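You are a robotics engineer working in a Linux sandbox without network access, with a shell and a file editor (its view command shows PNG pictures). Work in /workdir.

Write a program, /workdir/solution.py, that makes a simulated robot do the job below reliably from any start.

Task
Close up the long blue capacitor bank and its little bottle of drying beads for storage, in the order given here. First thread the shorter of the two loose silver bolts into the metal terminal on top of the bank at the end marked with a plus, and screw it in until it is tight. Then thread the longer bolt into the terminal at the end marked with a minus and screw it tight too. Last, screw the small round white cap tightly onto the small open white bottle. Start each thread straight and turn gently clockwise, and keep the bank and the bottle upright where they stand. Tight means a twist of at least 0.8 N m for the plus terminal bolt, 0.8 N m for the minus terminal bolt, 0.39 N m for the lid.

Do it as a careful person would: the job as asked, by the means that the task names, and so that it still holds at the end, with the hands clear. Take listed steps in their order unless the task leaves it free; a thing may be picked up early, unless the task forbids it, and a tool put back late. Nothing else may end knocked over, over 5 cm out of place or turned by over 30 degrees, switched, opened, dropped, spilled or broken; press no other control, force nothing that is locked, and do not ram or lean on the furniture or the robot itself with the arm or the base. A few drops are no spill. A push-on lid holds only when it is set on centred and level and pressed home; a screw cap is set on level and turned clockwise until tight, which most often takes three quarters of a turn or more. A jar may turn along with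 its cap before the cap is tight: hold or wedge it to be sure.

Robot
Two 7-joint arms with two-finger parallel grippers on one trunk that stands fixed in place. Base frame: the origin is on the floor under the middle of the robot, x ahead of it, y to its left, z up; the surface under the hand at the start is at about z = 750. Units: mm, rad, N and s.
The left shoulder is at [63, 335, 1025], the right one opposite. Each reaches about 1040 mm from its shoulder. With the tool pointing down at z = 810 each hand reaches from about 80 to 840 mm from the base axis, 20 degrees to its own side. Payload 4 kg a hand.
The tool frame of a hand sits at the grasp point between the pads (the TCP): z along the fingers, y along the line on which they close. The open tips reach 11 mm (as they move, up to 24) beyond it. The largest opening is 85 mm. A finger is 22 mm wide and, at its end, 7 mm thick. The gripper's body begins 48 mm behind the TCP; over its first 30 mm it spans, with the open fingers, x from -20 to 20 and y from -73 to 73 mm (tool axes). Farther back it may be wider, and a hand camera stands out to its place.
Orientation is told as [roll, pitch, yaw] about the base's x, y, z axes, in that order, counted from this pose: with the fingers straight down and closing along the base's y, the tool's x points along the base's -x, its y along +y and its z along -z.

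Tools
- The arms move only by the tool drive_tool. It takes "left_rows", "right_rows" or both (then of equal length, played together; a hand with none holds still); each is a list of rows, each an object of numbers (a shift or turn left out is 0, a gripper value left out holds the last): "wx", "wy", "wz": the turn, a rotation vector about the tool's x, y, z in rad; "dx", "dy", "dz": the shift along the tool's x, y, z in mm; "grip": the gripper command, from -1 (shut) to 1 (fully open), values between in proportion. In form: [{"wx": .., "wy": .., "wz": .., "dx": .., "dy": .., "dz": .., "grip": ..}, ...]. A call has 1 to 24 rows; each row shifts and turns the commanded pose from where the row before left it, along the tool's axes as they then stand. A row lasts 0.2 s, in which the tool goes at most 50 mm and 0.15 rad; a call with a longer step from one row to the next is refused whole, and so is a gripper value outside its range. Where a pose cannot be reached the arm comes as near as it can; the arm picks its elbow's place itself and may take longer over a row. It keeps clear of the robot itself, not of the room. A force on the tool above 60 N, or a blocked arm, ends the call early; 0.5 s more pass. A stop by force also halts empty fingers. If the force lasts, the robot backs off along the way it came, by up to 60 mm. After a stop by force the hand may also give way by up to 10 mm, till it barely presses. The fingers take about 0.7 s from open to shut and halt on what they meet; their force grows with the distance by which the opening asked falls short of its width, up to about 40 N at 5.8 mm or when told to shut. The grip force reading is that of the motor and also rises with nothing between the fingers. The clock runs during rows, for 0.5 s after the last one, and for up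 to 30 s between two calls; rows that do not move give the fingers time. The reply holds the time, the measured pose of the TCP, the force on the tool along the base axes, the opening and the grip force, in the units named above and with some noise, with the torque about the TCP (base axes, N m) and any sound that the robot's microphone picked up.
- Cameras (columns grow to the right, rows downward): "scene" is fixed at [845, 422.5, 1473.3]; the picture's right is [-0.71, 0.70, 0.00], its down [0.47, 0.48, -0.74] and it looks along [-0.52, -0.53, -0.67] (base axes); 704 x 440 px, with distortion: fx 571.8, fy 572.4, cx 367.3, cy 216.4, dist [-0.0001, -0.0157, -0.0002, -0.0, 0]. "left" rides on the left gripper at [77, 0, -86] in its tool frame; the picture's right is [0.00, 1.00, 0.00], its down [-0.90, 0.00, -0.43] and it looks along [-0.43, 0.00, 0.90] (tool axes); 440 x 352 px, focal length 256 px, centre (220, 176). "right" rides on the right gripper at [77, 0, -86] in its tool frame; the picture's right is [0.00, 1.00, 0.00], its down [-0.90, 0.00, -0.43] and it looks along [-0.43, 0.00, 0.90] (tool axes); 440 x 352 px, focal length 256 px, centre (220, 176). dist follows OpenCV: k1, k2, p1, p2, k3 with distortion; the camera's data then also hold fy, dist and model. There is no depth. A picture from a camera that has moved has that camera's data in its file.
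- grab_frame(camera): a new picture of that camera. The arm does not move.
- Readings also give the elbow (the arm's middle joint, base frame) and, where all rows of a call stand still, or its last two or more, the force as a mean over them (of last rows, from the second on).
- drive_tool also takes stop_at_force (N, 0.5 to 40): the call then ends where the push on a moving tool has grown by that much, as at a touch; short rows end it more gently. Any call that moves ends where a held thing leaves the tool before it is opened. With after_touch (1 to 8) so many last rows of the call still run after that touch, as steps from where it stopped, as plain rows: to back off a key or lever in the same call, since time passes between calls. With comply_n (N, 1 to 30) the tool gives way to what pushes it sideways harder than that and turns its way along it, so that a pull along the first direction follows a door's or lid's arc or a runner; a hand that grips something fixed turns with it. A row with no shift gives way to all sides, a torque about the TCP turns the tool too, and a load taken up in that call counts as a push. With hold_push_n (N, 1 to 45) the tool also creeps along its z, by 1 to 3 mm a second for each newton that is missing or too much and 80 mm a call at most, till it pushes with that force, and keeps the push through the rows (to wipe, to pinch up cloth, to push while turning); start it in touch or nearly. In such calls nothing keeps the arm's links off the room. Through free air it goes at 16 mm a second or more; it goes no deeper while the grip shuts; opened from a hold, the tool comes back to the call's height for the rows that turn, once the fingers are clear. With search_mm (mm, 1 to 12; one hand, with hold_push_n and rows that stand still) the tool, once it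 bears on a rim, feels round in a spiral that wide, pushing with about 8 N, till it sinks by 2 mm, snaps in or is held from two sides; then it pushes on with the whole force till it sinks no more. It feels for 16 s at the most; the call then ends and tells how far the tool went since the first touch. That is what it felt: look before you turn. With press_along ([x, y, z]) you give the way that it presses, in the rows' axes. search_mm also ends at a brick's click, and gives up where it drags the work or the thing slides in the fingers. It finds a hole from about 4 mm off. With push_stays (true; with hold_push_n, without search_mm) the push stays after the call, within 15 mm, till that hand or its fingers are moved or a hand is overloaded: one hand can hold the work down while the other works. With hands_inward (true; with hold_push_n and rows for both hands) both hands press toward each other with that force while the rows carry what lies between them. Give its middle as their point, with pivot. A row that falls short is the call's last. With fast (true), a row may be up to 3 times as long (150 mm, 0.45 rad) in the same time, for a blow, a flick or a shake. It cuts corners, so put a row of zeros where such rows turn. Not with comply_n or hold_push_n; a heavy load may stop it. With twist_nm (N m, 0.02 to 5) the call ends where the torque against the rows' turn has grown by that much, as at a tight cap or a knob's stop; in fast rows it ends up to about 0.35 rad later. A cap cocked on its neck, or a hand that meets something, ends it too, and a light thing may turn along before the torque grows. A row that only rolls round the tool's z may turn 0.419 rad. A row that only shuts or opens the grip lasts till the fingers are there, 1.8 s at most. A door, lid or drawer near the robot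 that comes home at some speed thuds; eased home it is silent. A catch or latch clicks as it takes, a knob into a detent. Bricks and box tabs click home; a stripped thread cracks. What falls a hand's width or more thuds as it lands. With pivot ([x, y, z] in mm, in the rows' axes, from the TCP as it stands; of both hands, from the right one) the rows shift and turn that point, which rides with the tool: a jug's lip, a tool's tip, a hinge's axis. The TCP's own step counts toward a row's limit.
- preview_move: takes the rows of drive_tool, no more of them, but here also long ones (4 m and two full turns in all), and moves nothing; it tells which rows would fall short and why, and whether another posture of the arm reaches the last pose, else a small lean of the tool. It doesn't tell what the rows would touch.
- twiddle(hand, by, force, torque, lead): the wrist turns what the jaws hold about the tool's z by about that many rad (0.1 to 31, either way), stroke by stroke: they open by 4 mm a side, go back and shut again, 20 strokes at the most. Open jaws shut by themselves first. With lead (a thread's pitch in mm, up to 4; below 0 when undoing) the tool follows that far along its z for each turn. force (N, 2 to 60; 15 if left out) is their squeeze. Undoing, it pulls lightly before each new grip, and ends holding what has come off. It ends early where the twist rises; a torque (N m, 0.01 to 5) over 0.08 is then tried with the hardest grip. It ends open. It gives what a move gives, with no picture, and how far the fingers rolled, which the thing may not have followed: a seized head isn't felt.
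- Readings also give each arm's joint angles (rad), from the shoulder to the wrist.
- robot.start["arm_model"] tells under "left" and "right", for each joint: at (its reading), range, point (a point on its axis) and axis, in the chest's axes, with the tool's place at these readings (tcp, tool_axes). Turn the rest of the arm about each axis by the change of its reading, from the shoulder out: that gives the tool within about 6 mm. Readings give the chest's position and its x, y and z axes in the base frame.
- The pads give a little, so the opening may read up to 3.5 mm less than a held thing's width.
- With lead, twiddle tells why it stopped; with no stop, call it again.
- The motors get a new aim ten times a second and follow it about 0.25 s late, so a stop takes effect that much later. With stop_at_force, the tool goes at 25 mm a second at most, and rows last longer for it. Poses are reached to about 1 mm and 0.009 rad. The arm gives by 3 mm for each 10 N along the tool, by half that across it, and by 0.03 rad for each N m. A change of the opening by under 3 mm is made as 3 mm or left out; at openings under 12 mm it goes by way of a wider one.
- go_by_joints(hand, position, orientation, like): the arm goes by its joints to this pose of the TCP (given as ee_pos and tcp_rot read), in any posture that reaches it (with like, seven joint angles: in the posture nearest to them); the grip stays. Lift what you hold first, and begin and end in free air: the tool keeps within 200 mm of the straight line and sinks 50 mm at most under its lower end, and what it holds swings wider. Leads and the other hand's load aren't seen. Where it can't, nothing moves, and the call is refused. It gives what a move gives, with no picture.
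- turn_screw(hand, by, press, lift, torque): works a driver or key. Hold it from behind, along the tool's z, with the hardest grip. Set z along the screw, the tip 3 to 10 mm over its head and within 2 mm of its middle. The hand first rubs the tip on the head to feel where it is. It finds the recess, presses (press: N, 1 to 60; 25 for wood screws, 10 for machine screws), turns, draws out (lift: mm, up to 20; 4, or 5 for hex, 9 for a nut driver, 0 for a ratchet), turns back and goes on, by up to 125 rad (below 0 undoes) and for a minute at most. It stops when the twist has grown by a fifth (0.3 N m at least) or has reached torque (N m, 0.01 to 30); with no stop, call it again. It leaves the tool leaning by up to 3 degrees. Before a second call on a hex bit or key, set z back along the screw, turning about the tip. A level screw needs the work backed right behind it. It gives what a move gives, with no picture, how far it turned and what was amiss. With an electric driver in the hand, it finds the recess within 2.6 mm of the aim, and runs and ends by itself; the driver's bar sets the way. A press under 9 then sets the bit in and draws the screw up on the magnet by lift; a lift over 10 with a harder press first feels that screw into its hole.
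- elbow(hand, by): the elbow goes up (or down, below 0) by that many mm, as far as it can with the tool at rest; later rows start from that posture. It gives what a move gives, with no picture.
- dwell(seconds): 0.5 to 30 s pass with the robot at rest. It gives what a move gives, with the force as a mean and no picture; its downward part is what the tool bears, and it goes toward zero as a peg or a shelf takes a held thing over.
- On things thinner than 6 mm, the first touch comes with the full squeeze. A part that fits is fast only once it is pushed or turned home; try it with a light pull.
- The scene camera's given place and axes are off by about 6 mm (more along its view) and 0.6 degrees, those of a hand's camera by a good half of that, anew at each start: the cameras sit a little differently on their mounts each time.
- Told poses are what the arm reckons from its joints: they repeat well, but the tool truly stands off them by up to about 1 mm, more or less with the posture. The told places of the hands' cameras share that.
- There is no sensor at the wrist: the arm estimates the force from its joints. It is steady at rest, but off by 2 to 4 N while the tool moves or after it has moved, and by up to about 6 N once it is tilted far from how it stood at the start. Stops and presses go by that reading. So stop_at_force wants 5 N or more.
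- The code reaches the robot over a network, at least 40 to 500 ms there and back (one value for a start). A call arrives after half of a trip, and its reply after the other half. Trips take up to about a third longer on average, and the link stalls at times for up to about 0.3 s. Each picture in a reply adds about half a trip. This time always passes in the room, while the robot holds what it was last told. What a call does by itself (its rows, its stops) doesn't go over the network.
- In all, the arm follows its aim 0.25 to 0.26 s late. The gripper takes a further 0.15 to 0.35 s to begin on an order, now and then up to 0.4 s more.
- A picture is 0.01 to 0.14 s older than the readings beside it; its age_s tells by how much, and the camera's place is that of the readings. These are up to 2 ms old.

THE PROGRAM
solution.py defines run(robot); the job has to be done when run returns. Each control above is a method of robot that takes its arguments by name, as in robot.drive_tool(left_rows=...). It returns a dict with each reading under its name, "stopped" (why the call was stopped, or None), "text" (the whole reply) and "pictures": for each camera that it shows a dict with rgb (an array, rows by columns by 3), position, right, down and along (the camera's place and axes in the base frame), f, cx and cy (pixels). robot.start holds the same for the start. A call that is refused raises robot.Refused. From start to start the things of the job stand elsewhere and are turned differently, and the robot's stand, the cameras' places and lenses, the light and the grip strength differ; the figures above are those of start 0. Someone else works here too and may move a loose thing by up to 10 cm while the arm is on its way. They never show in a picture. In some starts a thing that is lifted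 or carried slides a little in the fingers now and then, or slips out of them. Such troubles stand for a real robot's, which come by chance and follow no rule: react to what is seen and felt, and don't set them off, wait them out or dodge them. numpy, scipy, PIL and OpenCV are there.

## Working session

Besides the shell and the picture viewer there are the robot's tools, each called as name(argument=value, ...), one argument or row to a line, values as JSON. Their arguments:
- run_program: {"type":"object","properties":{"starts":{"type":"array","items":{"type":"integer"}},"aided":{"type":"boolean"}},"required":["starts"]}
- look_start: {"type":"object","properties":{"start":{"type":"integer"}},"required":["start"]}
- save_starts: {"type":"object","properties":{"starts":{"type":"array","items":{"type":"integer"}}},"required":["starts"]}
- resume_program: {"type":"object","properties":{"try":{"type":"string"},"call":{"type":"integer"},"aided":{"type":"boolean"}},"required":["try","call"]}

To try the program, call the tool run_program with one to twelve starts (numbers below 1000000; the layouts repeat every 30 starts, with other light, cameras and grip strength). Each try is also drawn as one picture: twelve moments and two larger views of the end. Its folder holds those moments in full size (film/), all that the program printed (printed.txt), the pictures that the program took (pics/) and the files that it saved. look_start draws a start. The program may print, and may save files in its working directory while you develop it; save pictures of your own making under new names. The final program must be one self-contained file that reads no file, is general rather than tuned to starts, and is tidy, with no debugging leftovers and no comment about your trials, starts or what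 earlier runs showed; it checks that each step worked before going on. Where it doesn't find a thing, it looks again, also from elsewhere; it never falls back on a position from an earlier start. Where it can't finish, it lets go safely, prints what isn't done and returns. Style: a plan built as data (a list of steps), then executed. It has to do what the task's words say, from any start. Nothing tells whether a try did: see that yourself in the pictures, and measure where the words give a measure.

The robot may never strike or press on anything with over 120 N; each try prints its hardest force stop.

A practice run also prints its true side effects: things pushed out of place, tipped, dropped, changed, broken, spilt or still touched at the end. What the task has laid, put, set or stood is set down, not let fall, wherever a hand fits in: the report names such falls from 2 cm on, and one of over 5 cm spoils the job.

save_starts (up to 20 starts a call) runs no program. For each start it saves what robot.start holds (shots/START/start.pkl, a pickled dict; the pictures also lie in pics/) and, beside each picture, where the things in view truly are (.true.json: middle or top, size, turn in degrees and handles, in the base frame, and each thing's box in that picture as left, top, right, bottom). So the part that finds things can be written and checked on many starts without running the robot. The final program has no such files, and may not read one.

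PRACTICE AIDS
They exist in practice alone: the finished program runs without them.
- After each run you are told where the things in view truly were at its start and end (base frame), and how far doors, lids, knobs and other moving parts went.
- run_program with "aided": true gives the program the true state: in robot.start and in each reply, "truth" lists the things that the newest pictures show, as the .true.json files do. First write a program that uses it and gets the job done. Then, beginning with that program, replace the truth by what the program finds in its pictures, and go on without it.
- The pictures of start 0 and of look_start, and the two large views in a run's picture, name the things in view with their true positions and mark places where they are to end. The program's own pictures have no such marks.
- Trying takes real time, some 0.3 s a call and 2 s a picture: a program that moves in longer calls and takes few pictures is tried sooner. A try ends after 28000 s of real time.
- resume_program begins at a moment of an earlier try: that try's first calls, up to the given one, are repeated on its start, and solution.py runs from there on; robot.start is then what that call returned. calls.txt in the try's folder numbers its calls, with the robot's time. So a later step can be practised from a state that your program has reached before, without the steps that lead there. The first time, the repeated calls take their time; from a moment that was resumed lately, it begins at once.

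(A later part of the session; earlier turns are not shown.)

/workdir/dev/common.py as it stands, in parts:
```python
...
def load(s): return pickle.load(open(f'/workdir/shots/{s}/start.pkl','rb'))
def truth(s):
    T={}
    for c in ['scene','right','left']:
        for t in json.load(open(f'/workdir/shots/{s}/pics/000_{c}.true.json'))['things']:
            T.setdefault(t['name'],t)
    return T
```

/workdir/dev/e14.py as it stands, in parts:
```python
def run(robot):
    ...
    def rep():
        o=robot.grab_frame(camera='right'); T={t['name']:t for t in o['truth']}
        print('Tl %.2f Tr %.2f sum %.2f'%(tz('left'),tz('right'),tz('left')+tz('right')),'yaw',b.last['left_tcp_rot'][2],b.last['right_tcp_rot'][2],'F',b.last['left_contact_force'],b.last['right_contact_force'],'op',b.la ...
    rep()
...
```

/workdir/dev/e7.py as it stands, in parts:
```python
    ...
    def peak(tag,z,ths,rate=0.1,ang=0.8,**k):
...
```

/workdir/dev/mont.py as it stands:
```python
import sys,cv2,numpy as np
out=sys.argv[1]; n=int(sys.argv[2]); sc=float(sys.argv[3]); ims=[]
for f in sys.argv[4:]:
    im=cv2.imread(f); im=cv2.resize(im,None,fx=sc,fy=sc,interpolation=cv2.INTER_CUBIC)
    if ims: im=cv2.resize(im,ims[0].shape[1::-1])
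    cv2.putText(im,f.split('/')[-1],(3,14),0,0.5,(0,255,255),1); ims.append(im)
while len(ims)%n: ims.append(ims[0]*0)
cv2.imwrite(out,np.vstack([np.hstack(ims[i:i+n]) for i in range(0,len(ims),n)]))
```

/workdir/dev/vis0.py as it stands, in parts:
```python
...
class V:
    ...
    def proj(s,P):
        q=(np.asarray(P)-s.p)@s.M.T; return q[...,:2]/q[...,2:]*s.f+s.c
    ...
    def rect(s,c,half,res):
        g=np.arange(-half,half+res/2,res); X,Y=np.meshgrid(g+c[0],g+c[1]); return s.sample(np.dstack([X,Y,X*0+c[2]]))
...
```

```bash
cd /workdir; head -32 runs/016_start0/printed.txt | cut -c1-260; python dev/mont.py dev/t.png 4 1 runs/016_start0/x_{pre,near,grip,r2,a925,atouch,agrip,ragrip}.png
```

```text
[ 1.40137881  1.17545592  0.21831578  1.10763582  1.32939295  1.26912026
 -2.23885011] [ 130.88440591  -52.41866761 1185.64474534]
move->[ 608.7 -207.8  985. ] t 253.6 r [609.0, -207.5, 984.8] [0.0, 0.0, -1.398] F [-0.4, -0.1, -2.0] T [0.0, -0.11, -0.07] op 38.0 0.0 q7 1.059 stop None
go_by_joints t 268.1 l [524.7, -222.3, 991.1] [-0.002, 1.401, -2.967] F [2.3, 0.2, 2.3] T [-0.2, 0.41, -0.05] op 85.2 0.1 q7 -2.142 stop None
move->[ 524.8 -222.6  931.1] t 269.8 l [524.0, -222.8, 930.7] [-0.016, 1.393, -2.986] F [1.9, -0.4, 3.5] T [-0.09, 0.62, 0.16] op 42.4 0.0 q7 -2.234 stop None
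move->[ 593.7 -210.4  912.1] t 274.1 l [594.3, -210.9, 912.6] [-0.016, 1.393, -2.986] F [-0.7, 0.3, 2.1] T [-0.09, 0.35, -0.1] op 42.4 0.1 q7 -2.222 stop None
drive_tool t 277.3 l [594.0, -211.1, 905.6] [0.019, 1.398, -2.948] F [-0.4, -0.3, 5.3] T [-0.17, 0.62, 0.02] op 42.4 0.0 q7 -2.234 stop stopped in row 11 (left hand): the force on the tool changed by as much as was asked; the commanded pose now lies on the row
   >> ["stopped in row 11 (left hand): the force on the tool changed by as much as was asked; the commanded pose now lies on the row's line, as far along as the tool got"]
move->[ 594.  -211.1  906.6] t 278.2 l [594.7, -210.3, 906.4] [0.024, 1.396, -2.943] F [0.0, -1.0, 4.0] T [-0.15, 0.58, 0.17] op 42.4 0.1 q7 -2.236 stop None
drive_tool t 280.1 l [594.1, -210.4, 907.0] [0.022, 1.396, -2.943] F [0.0, 2.9, 4.6] T [-0.2, 0.66, 0.01] op 27.6 40.1 q7 -2.234 stop None
move->[ 608.7 -207.8  925. ] t 284.5 r [609.2, -207.6, 924.7] [0.0, 0.0, -1.395] F [0.3, -1.1, -1.7] T [0.08, -0.03, -0.02] op 38.0 0.0 q7 1.014 stop None
 t 284.5 l [594.1, -210.4, 907.0] [0.022, 1.396, -2.943] F [0.0, 3.1, 4.7] T [-0.19, 0.67, 0.03] op 27.6 39.8 q7 -2.234 stop None
drive_tool t 289.3 r [609.0, -207.4, 910.7] [0.0, 0.0, -1.395] F [-0.5, -1.4, -0.4] T [0.03, -0.08, 0.01] op 38.0 0.0 q7 1.004 stop stopped in row 19 (right hand): the force on the tool changed by as much as was asked; the commanded pose now lies on the row's 
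   >> ["stopped in row 19 (right hand): the force on the tool changed by as much as was asked; the commanded pose now lies on the row's line, as far along as the tool got"]
 t 289.3 l [594.1, -210.4, 907.1] [0.024, 1.396, -2.941] F [0.7, 1.5, 4.5] T [-0.18, 0.65, 0.02] op 27.6 40.2 q7 -2.236 stop stopped in row 19 (right hand): the force on the tool changed by as much as was asked; the commanded pose now lies on the row's line, a
   >> ["stopped in row 19 (right hand): the force on the tool changed by as much as was asked; the commanded pose now lies on the row's line, as far along as the tool got"]
move->[ 609.  -207.4  911.7] t 290.5 r [609.0, -207.5, 912.0] [0.0, 0.0, -1.395] F [-0.6, -0.9, -1.6] T [0.03, -0.11, 0.0] op 38.0 0.0 q7 1.005 stop None
 t 290.5 l [594.1, -210.4, 907.0] [0.024, 1.396, -2.941] F [0.9, 0.7, 4.5] T [-0.2, 0.65, 0.02] op 27.6 39.8 q7 -2.236 stop None
drive_tool t 292.2 r [608.7, -207.6, 912.2] [-0.001, 0.0, -1.395] F [-2.4, -0.7, -1.3] T [-0.07, -0.07, -0.05] op 27.6 39.6 q7 1.005 stop None
 t 292.2 l [594.2, -210.3, 907.0] [0.024, 1.396, -2.941] F [0.7, 0.3, 4.3] T [-0.16, 0.63, 0.06] op 27.6 39.4 q7 -2.236 stop None
Tl 0.06 Tr -0.05 sum 0.01 yaw -2.941 -1.395 F [0.7, 0.3, 4.3] [-2.4, -0.7, -1.3] op 27.6 27.6 [(109.0, [609.0, -208.0, 911.0]), (104.0, [571.0, -54.0, 821.0])] None
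Tl 0.39 Tr 0.07 sum 0.46 yaw -2.979 -1.431 F [2.3, -1.8, 2.4] [-3.4, -0.9, -1.9] op 27.6 27.6 [(107.0, [609.0, -208.0, 911.0]), (104.0, [571.0, -54.0, 821.0])] None
Tl 0.41 Tr 0.07 sum 0.48 yaw -3.017 -1.473 F [0.5, -1.8, 3.8] [-2.8, -0.3, -0.6] op 27.6 27.6 [(105.0, [609.0, -208.0, 911.0]), (104.0, [571.0, -54.0, 821.0])] None
Tl 0.18 Tr 0.20 sum 0.38 yaw -3.058 -1.513 F [0.5, -0.6, 2.9] [-2.7, 0.0, -1.2] op 27.6 27.6 [(103.0, [609.0, -208.0, 911.0]), (104.0, [571.0, -54.0, 821.0])] None
Tl 0.69 Tr 0.15 sum 0.84 yaw -3.092 -1.548 F [1.5, -3.9, 4.0] [-0.6, -0.1, -1.5] op 27.6 27.6 [(101.0, [609.0, -208.0, 911.0]), (104.0, [571.0, -54.0, 821.0])] None
Tl 0.37 Tr 0.23 sum 0.60 yaw -3.128 -1.585 F [1.9, -1.6, 3.1] [0.0, -0.9, -1.3] op 27.6 27.6 [(99.0, [609.0, -208.0, 911.0]), (104.0, [571.0, -54.0, 821.0])] None
Tl 0.67 Tr 0.31 sum 0.98 yaw 3.116 -1.626 F [1.8, -3.0, 2.5] [-0.1, -1.1, -1.0] op 27.6 27.6 [(96.0, [609.0, -208.0, 911.0]), (104.0, [571.0, -54.0, 821.0])] None
Tl 0.57 Tr 0.35 sum 0.92 yaw 3.079 -1.663 F [3.5, -2.8, 4.0] [0.5, -0.4, -1.4] op 27.6 27.6 [(94.0, [609.0, -208.0, 911.0]), (104.0, [571.0, -54.0, 821.0])] None
Tl 0.61 Tr 0.47 sum 1.08 yaw 3.037 -1.705 F [3.3, -3.5, 3.1] [0.7, -0.6, -1.6] op 27.6 27.6 [(93.0, [608.0, -208.0, 911.0]), (104.0, [571.0, -54.0, 821.0])] None
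Tl 0.76 Tr 0.54 sum 1.30 yaw 3.01 -1.742 F [2.9, -4.2, 1.4] [-2.4, 0.7, -1.7] op 27.6 27.6 [(91.0, [609.0, -208.0, 911.0]), (104.0, [571.0, -54.0, 821.0])] None
Tl 0.45 Tr 0.55 sum 1.00 yaw 2.964 -1.776 F [-0.6, -2.0, 2.2] [-1.4, -1.4, -1.4] op 27.6 27.6 [(90.0, [608.0, -208.0, 911.0]), (104.0, [571.0, -53.0, 821.0])] None
Tl 0.66 Tr 0.58 sum 1.24 yaw 2.936 -1.817 F [1.3, -3.8, 0.5] [-1.4, -0.7, -1.7] op 27.6 27.6 [(89.0, [608.0, -208.0, 911.0]), (104.0, [571.0, -53.0, 821.0])] None
```

View /workdir/dev/t.png

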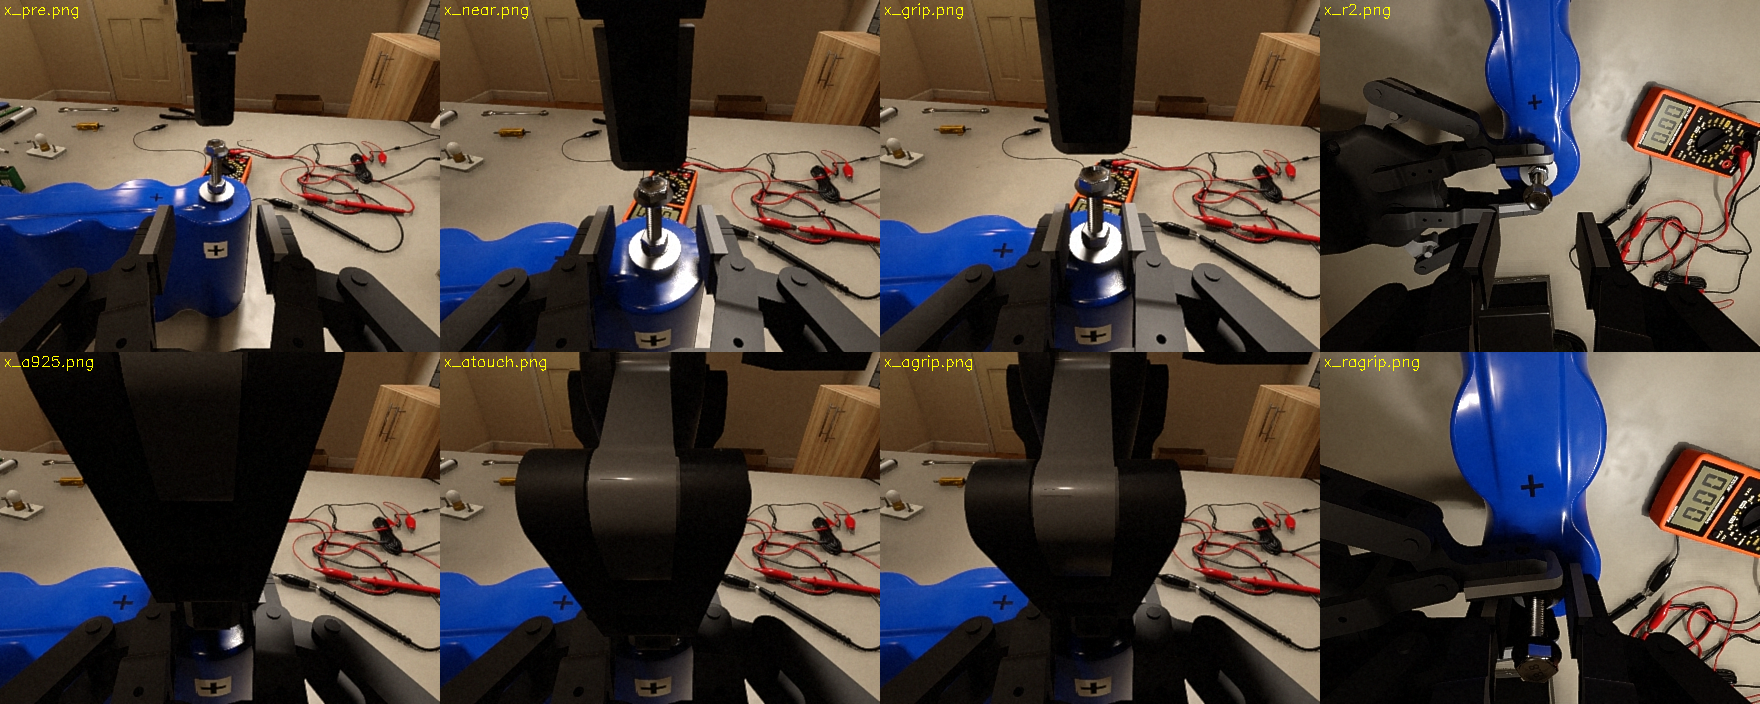

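```bash
cd /workdir; python dev/mont.py dev/t.png 4 1 runs/015_start{1,5,7}/x_{l0,r0,l1,r2}.png; ls runs/015_start1/pics | head -30; cat runs/015_start1/pics/003_left.json 2>/dev/null | head -c 1200
```

```text
000_left.json
000_left.png
000_right.json
000_right.png
000_scene.json
000_scene.png
002_left.json
002_left.png
003_right.json
003_right.png
005_left.json
005_left.png
006_right.json
006_right.png
009_right.json
009_right.png
013_left.json
013_left.png
015_left.json
015_left.png
026_right.json
026_right.png
028_right.json
028_right.png
```

View /workdir/dev/t.png

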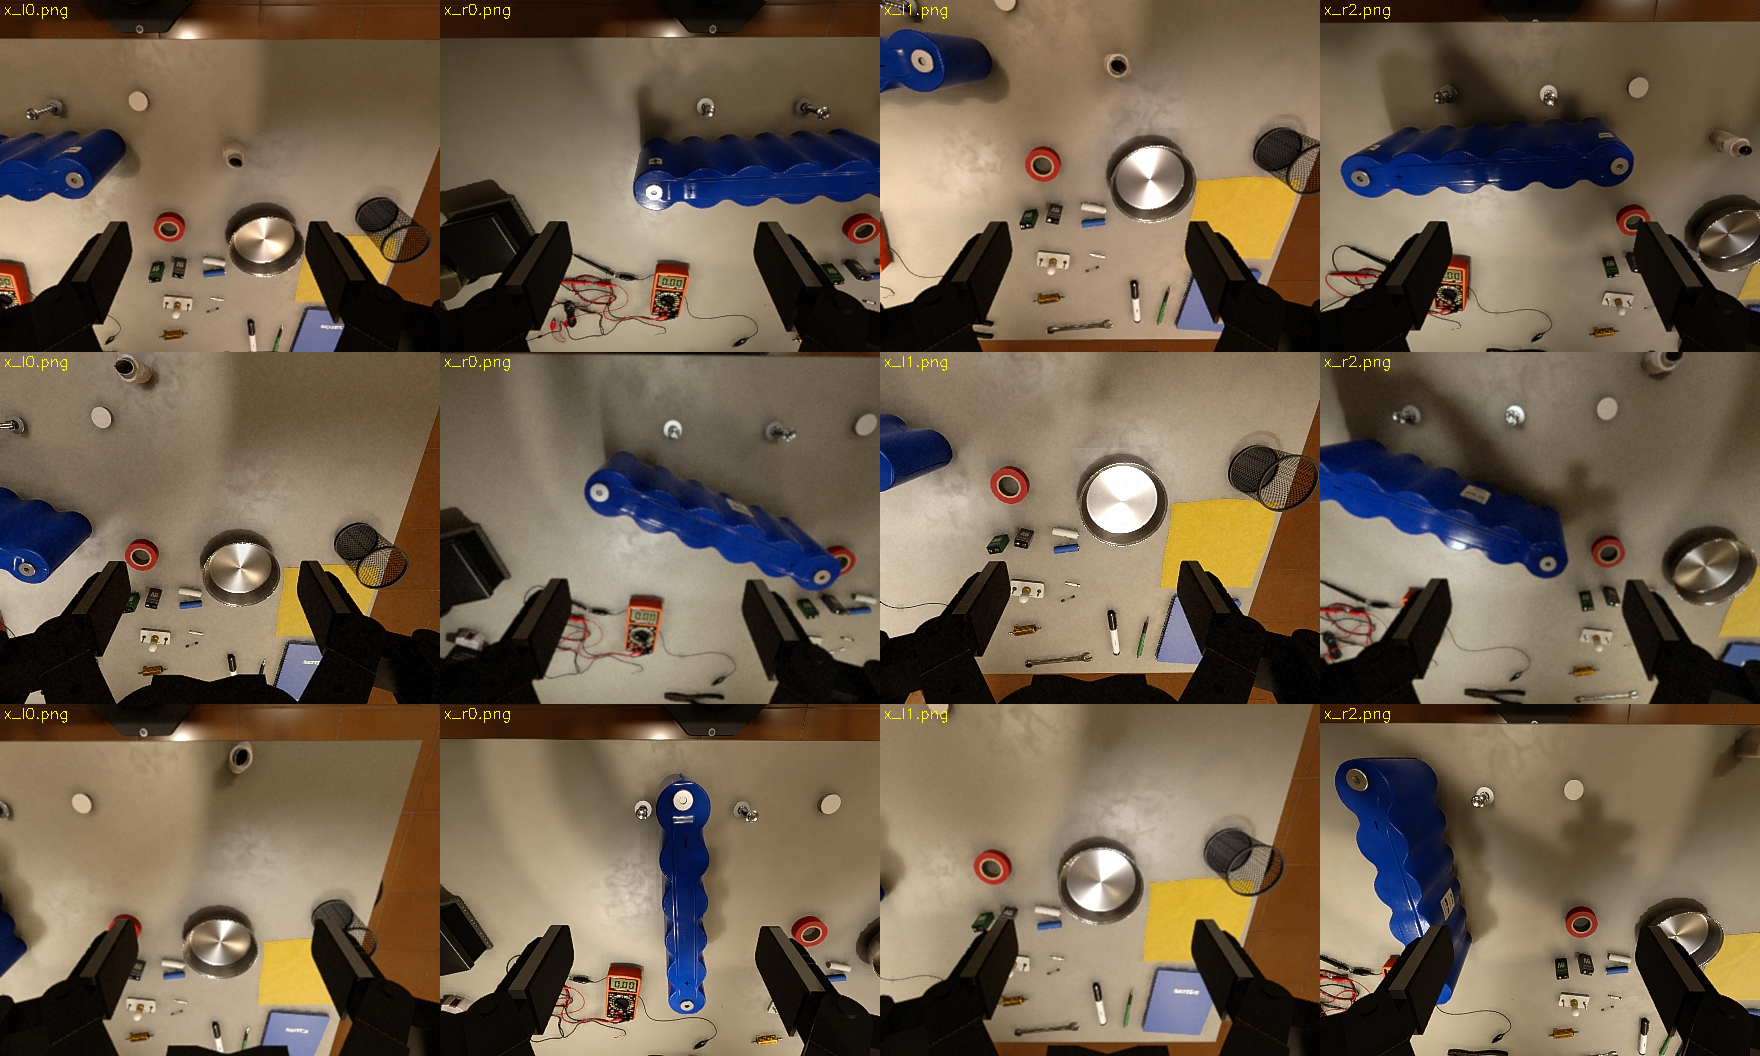

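```bash
cd /workdir/dev; cat > m2.py <<'E'
from vis0 import *
import sys
L={t:V(p) for t,c,p,o in pickle.load(open('../runs/004_start0/log.pkl','rb'))}
rows=[]
rows.append([L[t].rect([533,185,814],40,0.4) for t in ['bot1000','bot930_0','bot930_1','bot930_2','bot930_3','bot930s']]+[cv2.resize(L['botside'].rgb[76:276,120:320].astype(np.float32),(201,201))]+[L['b990'].rect([380,-130,759],40,0.4)])
for name,z in (('silica gel bottle',814),('plus terminal bolt',759),('minus terminal bolt',759),('lid',762)):
    r=[]
    for s in range(1,9):
        T=pickle.load(open(f'../runs/015_start{s}/truth.pkl','rb')); c=T[name]['centre']; P=np.array([c[0],c[1],z])
        vs=[V(p) for t,cc,p,o in pickle.load(open(f'../runs/015_start{s}/log.pkl','rb'))][:5]
        v=min(vs,key=lambda v:np.linalg.norm(v.p-P)); r.append(v.rect(P,40,0.4))
    rows.append(r)
cv2.imwrite('t.png',np.clip(np.vstack([np.hstack(r) for r in rows]),0,255).astype(np.uint8)[...,::-1])
E
python m2.py
```

```text
(no output)
```

View /workdir/dev/t.png

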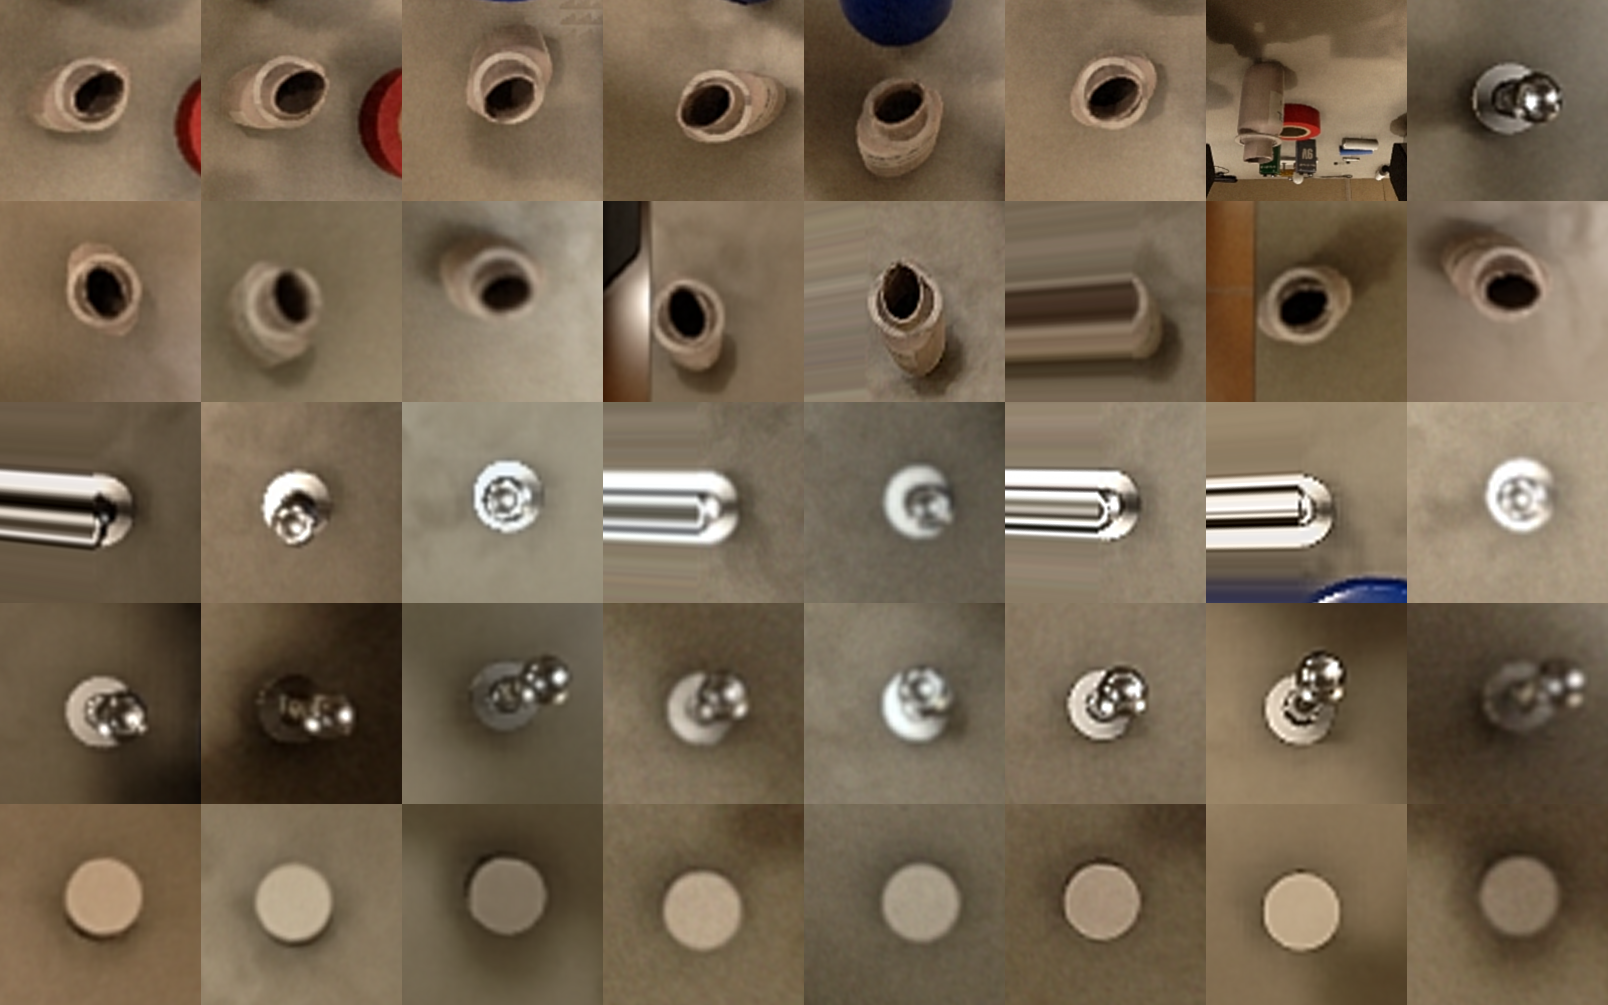

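```bash
cd /workdir/dev; cat > m2.py <<'E'
from vis0 import *
import sys
L={t:V(p) for t,c,p,o in pickle.load(open('../runs/004_start0/log.pkl','rb'))}
r=[]
for t in ['bot930_0','bot930_1','bot930_2','bot930_3','bot930s','botside']:
    v=L[t]; u=v.proj([533,185,795]).astype(int); print(t,v.p,v.M[2])
    im=cv2.getRectSubPix(v.rgb,(90,90),(float(u[0]),float(u[1]))); im=cv2.resize(im,None,fx=6,fy=6,interpolation=cv2.INTER_CUBIC)
    r.append(np.clip(im*1.4,0,255))
cv2.imwrite('t.png',np.vstack([np.hstack(r[:3]),np.hstack(r[3:])]).astype(np.uint8)[...,::-1])
E
python m2.py
```

```text
bot930_0 [ 454.7  184.1 1016.1] [ 4.34488997e-01  4.03439670e-04 -9.00677050e-01]
bot930_1 [ 532.7  107.  1016.1] [ 0.00402225  0.43392254 -0.9009412 ]
bot930_2 [ 610.3  184.7 1016. ] [-0.43033568  0.00112148 -0.90266824]
bot930_3 [ 532.6  261.8 1016.7] [ 0.00466549 -0.42551975 -0.90493711]
bot930s [ 533.3  148.2 1016.5] [ 0.00399053  0.43008948 -0.90277745]
botside [368.4 214.4 845.6] [ 0.91310849  0.00379564 -0.40769901]
```

View /workdir/dev/t.png

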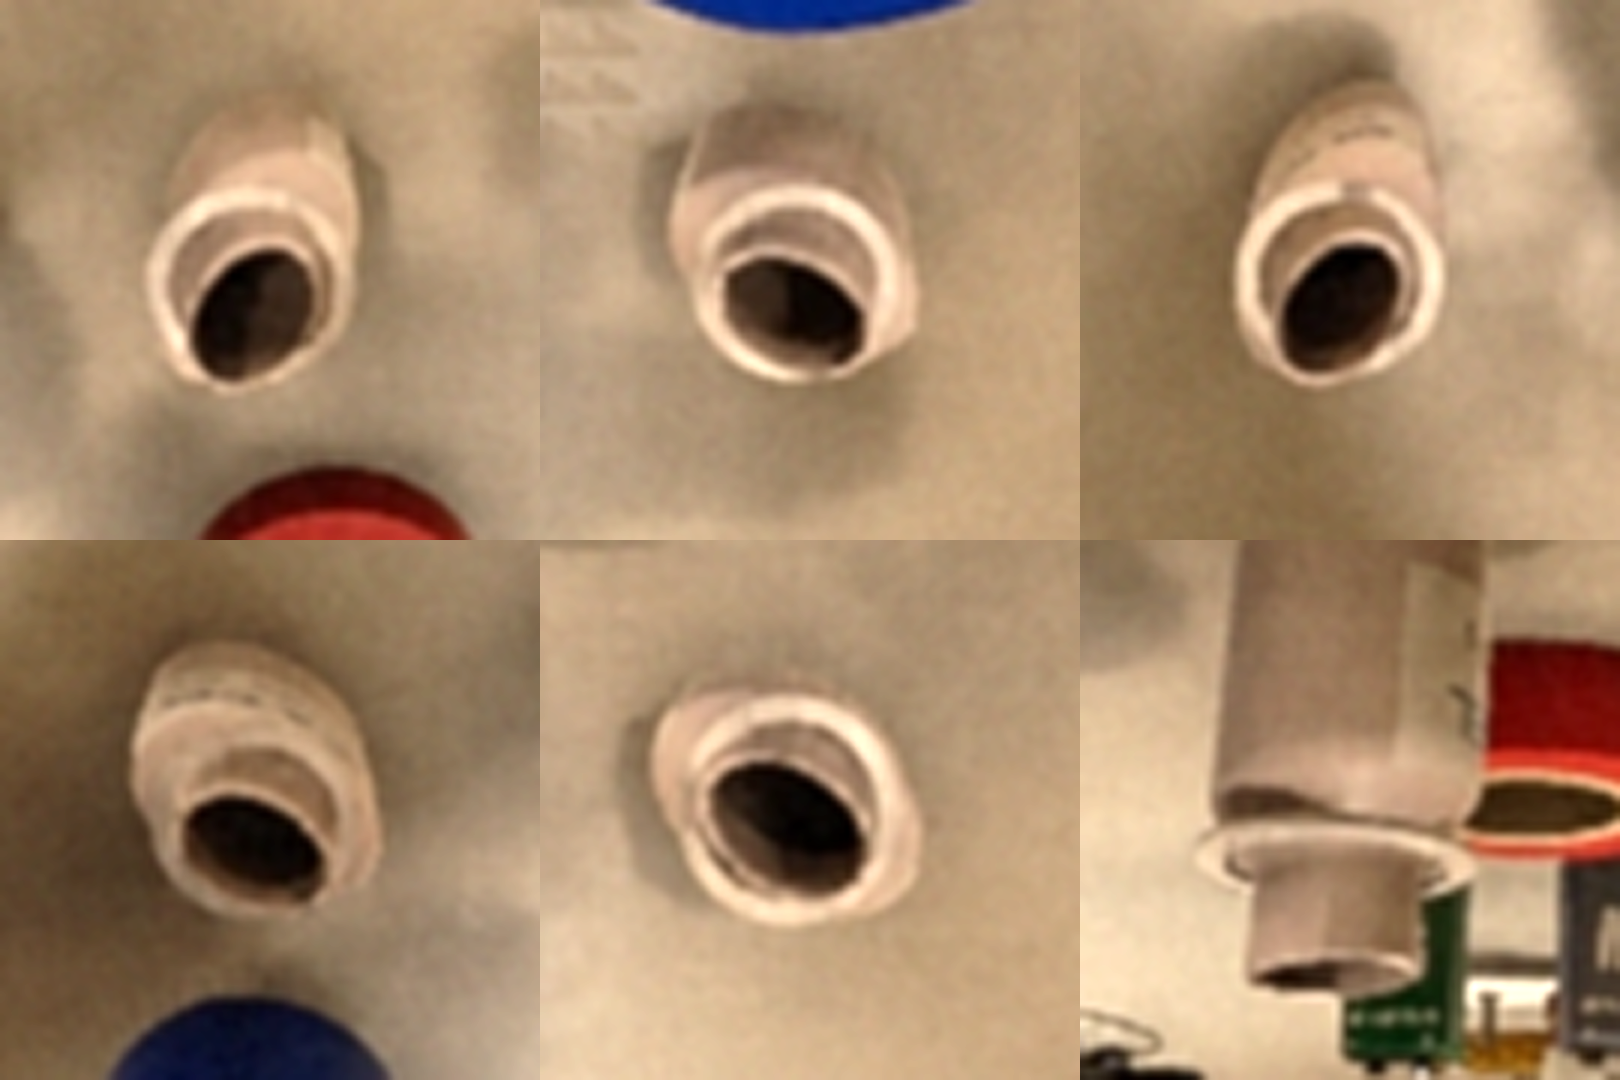

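```bash
cd /workdir/dev; cat > p_head.py <<'E'
"""Screw two bolts into a capacitor bank and a cap onto a bottle. Units: mm, rad, N, N m."""
import itertools

import cv2
import numpy as np
from scipy.optimize import least_squares
from scipy.spatial.transform import Rotation

TABLE = 750.0
BANK_TOP, BANK_RADIUS = TABLE + 140.0, 31.0
TERMINAL_Z, TERMINAL_RADIUS, TERMINAL_SPAN = TABLE + 143.0, 11.0, 315.0
WASHER_UP, WASHER_RADIUS = 9.3, 14.0
CAP_HEIGHT, CAP_RADIUS = 12.0, 15.3
MOUTH_Z, MOUTH_AXES = TABLE + 64.0, (10.5, 7.0)
UP = np.array([0.0, 0.0, 1.0])


def turn(vector):
    return Rotation.from_rotvec(vector).as_matrix()


def heading(angle):
    angle = np.asarray(angle, float)
    return np.stack([np.cos(angle), np.sin(angle), 0 * angle], -1)


def bearing(vector):
    return np.arctan2(vector[1], vector[0])


def at_height(point, z):
    return np.array([point[0], point[1], z], float)


def apart(a, b):
    return np.hypot(a[0] - b[0], a[1] - b[1])


def wrap(angle):
    return (angle + np.pi) % (2 * np.pi) - np.pi


def rigid(matrix):
    u, _, vt = np.linalg.svd(np.array(matrix, float))
    return u @ vt

E
cat > p_see.py <<'E'

class View:
    """A hand camera's picture; error is that camera's mounting error in its own axes."""

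    def __init__(self, picture, error=np.zeros(6)):
        self.picture = picture
        self.rgb = np.asarray(picture["rgb"], np.float32)
        axes = rigid([picture["right"], picture["down"], picture["along"]])
        self.place = np.array(picture["position"], float) + error[:3] @ axes
        self.axes = turn(error[3:]) @ axes
        self.focal, self.middle = picture["f"], np.array([picture["cx"], picture["cy"]])

    def project(self, points):
        local = (points - self.place) @ self.axes.T
        return local[..., :2] / np.maximum(local[..., 2:], 1.0) * self.focal + self.middle

    def on_plane(self, pixel, z):
        ray = np.append((pixel - self.middle) / self.focal, 1.0) @ self.axes
        return self.place + ray * (z - self.place[2]) / ray[2]

    def sees(self, points, margin=2):
        pixels = self.project(points)
        return ((pixels > margin) & (pixels < np.array(self.rgb.shape[1::-1]) - 1 - margin)).all(-1)

    def colours(self, points):
        pixels = self.project(points).astype(np.float32)
        found = cv2.remap(self.rgb, pixels, None, cv2.INTER_CUBIC, borderMode=cv2.BORDER_REPLICATE)
        return found.clip(0, 255)

    def pixel_size(self, point):
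        return np.linalg.norm(point - self.place) / self.focal


class Patch:
    """A view redrawn as from straight above, true to scale at the height of centre."""

    def __init__(self, view, centre, half, step):
        self.step = step
        span = np.arange(-round(half / step), round(half / step) + 1) * step
        self.points = np.dstack([*np.meshgrid(span, span), np.zeros((len(span),) * 2)]) + centre
        self.rgb, self.seen = view.colours(self.points), view.sees(self.points)
        self.grey = self.rgb.mean(-1) + 4
        pixel = view.pixel_size(at_height(view.place, centre[2])) / step
        down, right = np.gradient(cv2.GaussianBlur(np.sqrt(self.rgb + 4), (0, 0), max(0.6 * pixel, 0.7)), axis=(0, 1))
        slope = (right + 1j * down) * pixel
        self.edges = (slope ** 2).sum(-1) / ((abs(slope) ** 2).sum(-1) + 0.04) * self.seen

    def outline(self, a, b=None, angle=0.0):
        """How well edges follow an ellipse with these half axes about each point, up to 1."""
        b, t = b or a, np.linspace(0, 2 * np.pi, 256, endpoint=False)
        rim = (a * np.cos(t) + 1j * b * np.sin(t)) * np.exp(1j * angle) / self.step
        normal = np.exp(2j * (angle + np.arctan2(a * np.sin(t), b * np.cos(t))))
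        half = int(a / self.step) + 1
        kernel = np.zeros((2 * half + 1,) * 2, np.complex64)
        np.add.at(kernel, (np.rint(rim.imag).astype(int) + half, np.rint(rim.real).astype(int) + half), normal / len(t))
        return sum(cv2.filter2D(part(self.edges).astype(np.float32), -1, part(kernel).copy()) for part in (np.real, np.imag))

    def mean(self, values, outer, inner=-1.0):
        span = np.arange(-int(outer / self.step), int(outer / self.step) + 1) * self.step
        radius = np.hypot(*np.meshgrid(span, span))
        kernel = ((radius <= outer) & (radius > inner)).astype(np.float32)
        return cv2.filter2D(values.astype(np.float32), -1, kernel / kernel.sum())

    def roughness(self, outer, inner=-1.0):
        mean = self.mean(self.grey, outer, inner)
        return np.sqrt(np.maximum(self.mean(self.grey ** 2, outer, inner) / mean ** 2 - 1, 0))

    def blue(self):
        return self.rgb[..., 2] > 1.25 * self.rgb[..., :2].max(-1) + 4

    def plain(self):
        return self.rgb.min(-1) + 12 > 0.45 * self.rgb.max(-1)

    def peaks(self, score, least):
        size = 2 * int(12 / self.step) + 1
        top = (score > least) & (score >= cv2.dilate(score, np.ones((size, size), np.uint8)))
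        return sorted(zip(score[top], self.points[top]), key=lambda peak: -peak[0])


def ramp(value, zero, one):
    return np.clip((value - zero) / (one - zero), 0, 1)


def terminal_score(patch):
    blue = patch.blue()
    return (patch.outline(TERMINAL_RADIUS) * ramp(patch.mean(blue, 26, 14), 0.15, 0.5)
            * ramp(patch.mean(blue, 9), 0.7, 0.3))


def bolt_score(patch):
    return (patch.outline(WASHER_RADIUS) * ramp(patch.roughness(11), 0.03, 0.08)
            * ramp(patch.mean(patch.plain(), 13), 0.6, 0.85) * ramp(patch.mean(patch.grey, 4) / patch.mean(patch.grey, 20, 16), 0.3, 0.6))


def cap_score(patch):
    lighter = patch.mean(patch.grey, 12) / patch.mean(patch.grey, 21, 17)
    return (patch.outline(CAP_RADIUS) * ramp(patch.roughness(11), 0.13, 0.07)
            * patch.mean(patch.plain(), 12) * ramp(lighter, 0.85, 1.0))


def mouth_score(patch):
    oval = np.max([patch.outline(*MOUTH_AXES, angle) for angle in np.arange(8) * np.pi / 8], 0)
    darker = patch.mean(patch.grey, 5) / patch.mean(patch.grey, 15, 11.5)
    return (oval * ramp(darker, 0.6, 0.35) * ramp(patch.roughness(16, 12), 0.45, 0.25)
            * ramp(patch.mean(patch.plain(), 16, 11), 0.6, 0.9))


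KINDS = {
    "terminal": (terminal_score, TERMINAL_Z),
    "bolt": (bolt_score, TABLE + WASHER_UP),
    "cap": (cap_score, TABLE + CAP_HEIGHT),
    "bottle": (mouth_score, MOUTH_Z),
}

E
cat > t1.py <<'E'
import pickle,sys,time
exec(open('p_head.py').read()+open('p_see.py').read())
def tru(T):
    b=T['supercapacitor bank']; u=heading(np.radians(b['yaw'])); c=np.array(b['centre'])
    return dict(terminal=[c-157.5*u,c+157.5*u],bolt=[T['plus terminal bolt']['centre'],T['minus terminal bolt']['centre']],cap=[T['lid']['centre']],bottle=[T['silica gel bottle']['centre']])
tiles=[]
for s in range(10):
    T=tru(pickle.load(open(f'../runs/015_start{s}/truth.pkl','rb')))
    vs=[View(p) for t,cc,p,o in pickle.load(open(f'../runs/015_start{s}/log.pkl','rb'))][:5]
    t0=time.time()
    for k,(fn,z) in KINDS.items():
        good=[[] for _ in T[k]]; bad=[]
        for v in vs:
            P=Patch(v,at_height(v.place+[150,0,0],z),350,1.25)
            pk=P.peaks(fn(P),0.15)
            for i,c in enumerate(T[k]):
                if v.sees(at_height(c,z),12): good[i].append(round(float(max([sc for sc,p in pk if apart(p,c)<12]+[0])),2))
            for sc,p in pk:
                if min(apart(p,c) for c in T[k])>12:
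                    bad.append((round(float(sc),2),p[:2].round().astype(int).tolist()))
                    if sc>0.4:
                        im=Patch(v,p,30,0.5).rgb.astype(np.uint8).copy(); cv2.putText(im,f'{k[:4]} {sc:.2f}',(2,12),0,0.45,(255,255,0)); tiles.append(im)
        print(s,k,good,'BAD',sorted(bad)[::-1][:3])
print(time.time()-t0)
while len(tiles)%12: tiles.append(tiles[0]*0)
cv2.imwrite('t.png',np.vstack([np.hstack(tiles[i:i+12]) for i in range(0,len(tiles),12)])[...,::-1])
E
python t1.py
```

```text
0 terminal [[0.93, 0.28, 0.39], [0.66, 0.97, 0.97]] BAD [(0.58, [552, -209]), (0.54, [597, -159]), (0.5, [507, 104])]
0 bolt [[0.74, 0.67], [0.57, 0.51, 0.63]] BAD [(0.85, [628, 153]), (0.85, [619, 197]), (0.81, [752, -206])]
0 cap [[0.99, 0.99]] BAD [(0.65, [667, 421]), (0.47, [860, -361]), (0.47, [810, -361])]
0 bottle [[0.92, 0.95, 0.82]] BAD [(0.71, [785, 177]), (0.67, [657, 151]), (0.61, [677, 150])]
1 terminal [[0.89, 0.99, 0.95], [0.96, 0.98, 0.0]] BAD [(0.98, [448, 119]), (0.37, [856, 502]), (0.37, [731, 486])]
1 bolt [[0.78, 0.54], [0.55, 0.55, 0.6]] BAD [(0.97, [475, -213]), (0.9, [452, 28]), (0.87, [541, -212])]
1 cap [[0.98, 0.99]] BAD [(0.64, [670, 416]), (0.54, [758, -17]), (0.53, [817, -368])]
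1 bottle [[0.97, 0.95, 0.96]] BAD [(0.67, [790, 183]), (0.48, [856, 366]), (0.42, [801, 208])]
2 terminal [[0.0, 0.96, 0.96], [0.79, 0.99, 0.95]] BAD [(0.62, [521, -67]), (0.54, [465, 66]), (0.45, [471, -2])]
2 bolt [[0.67, 0.7, 0.57], [0.58, 0.53, 0.6, 0.66, 0.6]] BAD [(0.96, [681, 159]), (0.96, [517, -199]), (0.87, [566, -291])]
2 cap [[0.99, 0.98, 0.99]] BAD [(0.95, [308, 2]), (0.93, [289, -185]), (0.91, [292, 257])]
2 bottle [[0.92, 0.95, 0.94]] BAD [(0.63, [896, 370]), (0.56, [715, 151]), (0.52, [840, 212])]
3 terminal [[0.95, 0.96, 0.97], [0.0, 0.0, 0.97, 0.94, 0.96]] BAD [(0.71, [556, -259]), (0.66, [627, 33]), (0.56, [629, -217])]
3 bolt [[0.7, 0.86, 0.45], [0.53, 0.48, 0.76, 0.57]] BAD [(0.9, [690, -311]), (0.8, [754, -312]), (0.76, [677, 149])]
3 cap [[0.98, 0.99, 0.99, 0.98]] BAD [(0.95, [309, -6]), (0.93, [291, 248]), (0.93, [291, -193])]
3 bottle [[0.92, 0.94]] BAD [(0.68, [901, 323]), (0.58, [700, 182]), (0.48, [742, 168])]
4 terminal [[0.0, 0.0, 0.97, 0.98], [0.98, 0.99]] BAD [(0.96, [589, 40]), (0.91, [594, 40]), (0.68, [551, -96])]
4 bolt [[0.68, 0.77], [0.57, 0.6, 0.59]] BAD [(0.95, [573, -307]), (0.95, [508, -308]), (0.92, [731, 37])]
4 cap [[0.98, 0.98, 0.99]] BAD [(0.67, [655, 384]), (0.53, [740, -398]), (0.47, [648, -267])]
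4 bottle [[0.97, 0.94]] BAD [(0.53, [844, 330]), (0.53, [788, 174]), (0.5, [929, -65])]
5 terminal [[0.92, 0.97, 0.97, 0.97], [0.99]] BAD [(0.44, [409, -197]), (0.43, [420, -52]), (0.4, [483, -87])]
5 bolt [[0.79, 0.79], [0.48, 0.73, 0.76]] BAD [(0.97, [439, -305]), (0.93, [603, 33]), (0.91, [615, 129])]
5 cap [[0.96, 0.98]] BAD [(0.55, [739, -436]), (0.5, [793, 310]), (0.5, [612, 366])]
5 bottle [[0.93]] BAD [(0.66, [886, -74]), (0.5, [760, 101]), (0.48, [674, -319])]
6 terminal [[0.77, 0.0, 0.97, 0.97, 0.95], [0.94, 0.98]] BAD [(0.53, [657, -23]), (0.48, [514, -115]), (0.45, [654, -33])]
6 bolt [[0.73, 0.55], [0.56, 0.46, 0.59]] BAD [(0.97, [571, -323]), (0.91, [736, 112]), (0.89, [628, -323])]
6 cap [[0.99, 0.98, 0.98]] BAD [(0.7, [667, 381]), (0.54, [747, 39]), (0.53, [610, 346])]
6 bottle [[0.98, 0.93]] BAD [(0.68, [775, 131]), (0.58, [792, 104]), (0.56, [806, -549])]
7 terminal [[0.95, 0.98, 0.0], [0.98, 0.0]] BAD [(0.95, [343, -174]), (0.41, [387, -196]), (0.38, [496, -103])]
7 bolt [[0.77, 0.0], [0.63, 0.64]] BAD [(0.94, [363, -162]), (0.9, [774, -133]), (0.89, [353, -264])]
7 cap [[0.99, 0.98, 0.98]] BAD [(0.55, [659, 339]), (0.53, [606, 313]), (0.47, [867, 9])]
7 bottle [[0.91]] BAD [(0.61, [673, 120]), (0.52, [852, 289]), (0.5, [781, 89])]
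8 terminal [[0.93, 0.97, 0.91, 0.96, 0.96], [0.0, 0.0, 0.4]] BAD [(0.96, [659, -260]), (0.95, [659, -260]), (0.5, [521, -106])]
8 bolt [[0.68, 0.85, 0.47], [0.4, 0.49, 0.8, 0.61]] BAD [(0.91, [308, -4]), (0.86, [695, 73]), (0.79, [674, 141])]
8 cap [[0.99, 0.99, 0.99, 0.98]] BAD [(0.95, [754, -287]), (0.94, [310, -4]), (0.94, [294, -195])]
8 bottle [[0.93, 0.95]] BAD [(0.69, [718, 100]), (0.58, [898, 322]), (0.52, [697, 180])]
9 terminal [[0.96, 0.97], [0.0, 0.98, 0.88, 0.98]] BAD [(0.89, [502, 46]), (0.62, [514, -134]), (0.61, [518, -223])]
9 bolt [[0.84, 0.76], [0.52, 0.72, 0.67]] BAD [(0.95, [558, -329]), (0.9, [589, 44]), (0.89, [623, -330])]
9 cap [[0.98, 0.98]] BAD [(0.56, [617, 370]), (0.55, [552, 344]), (0.54, [613, -236])]
9 bottle [[0.92, 0.93, 0.86]] BAD [(0.65, [757, 104]), (0.53, [786, 325]), (0.47, [750, 168])]
4.257817506790161
```

View /workdir/dev/t.png

```text
read_image /workdir/dev/t.png failed: ret.returncode=1, ret.stderr=b'convert: the picture is 1452x9680 pixels; each side may be at most 4096\n'
```

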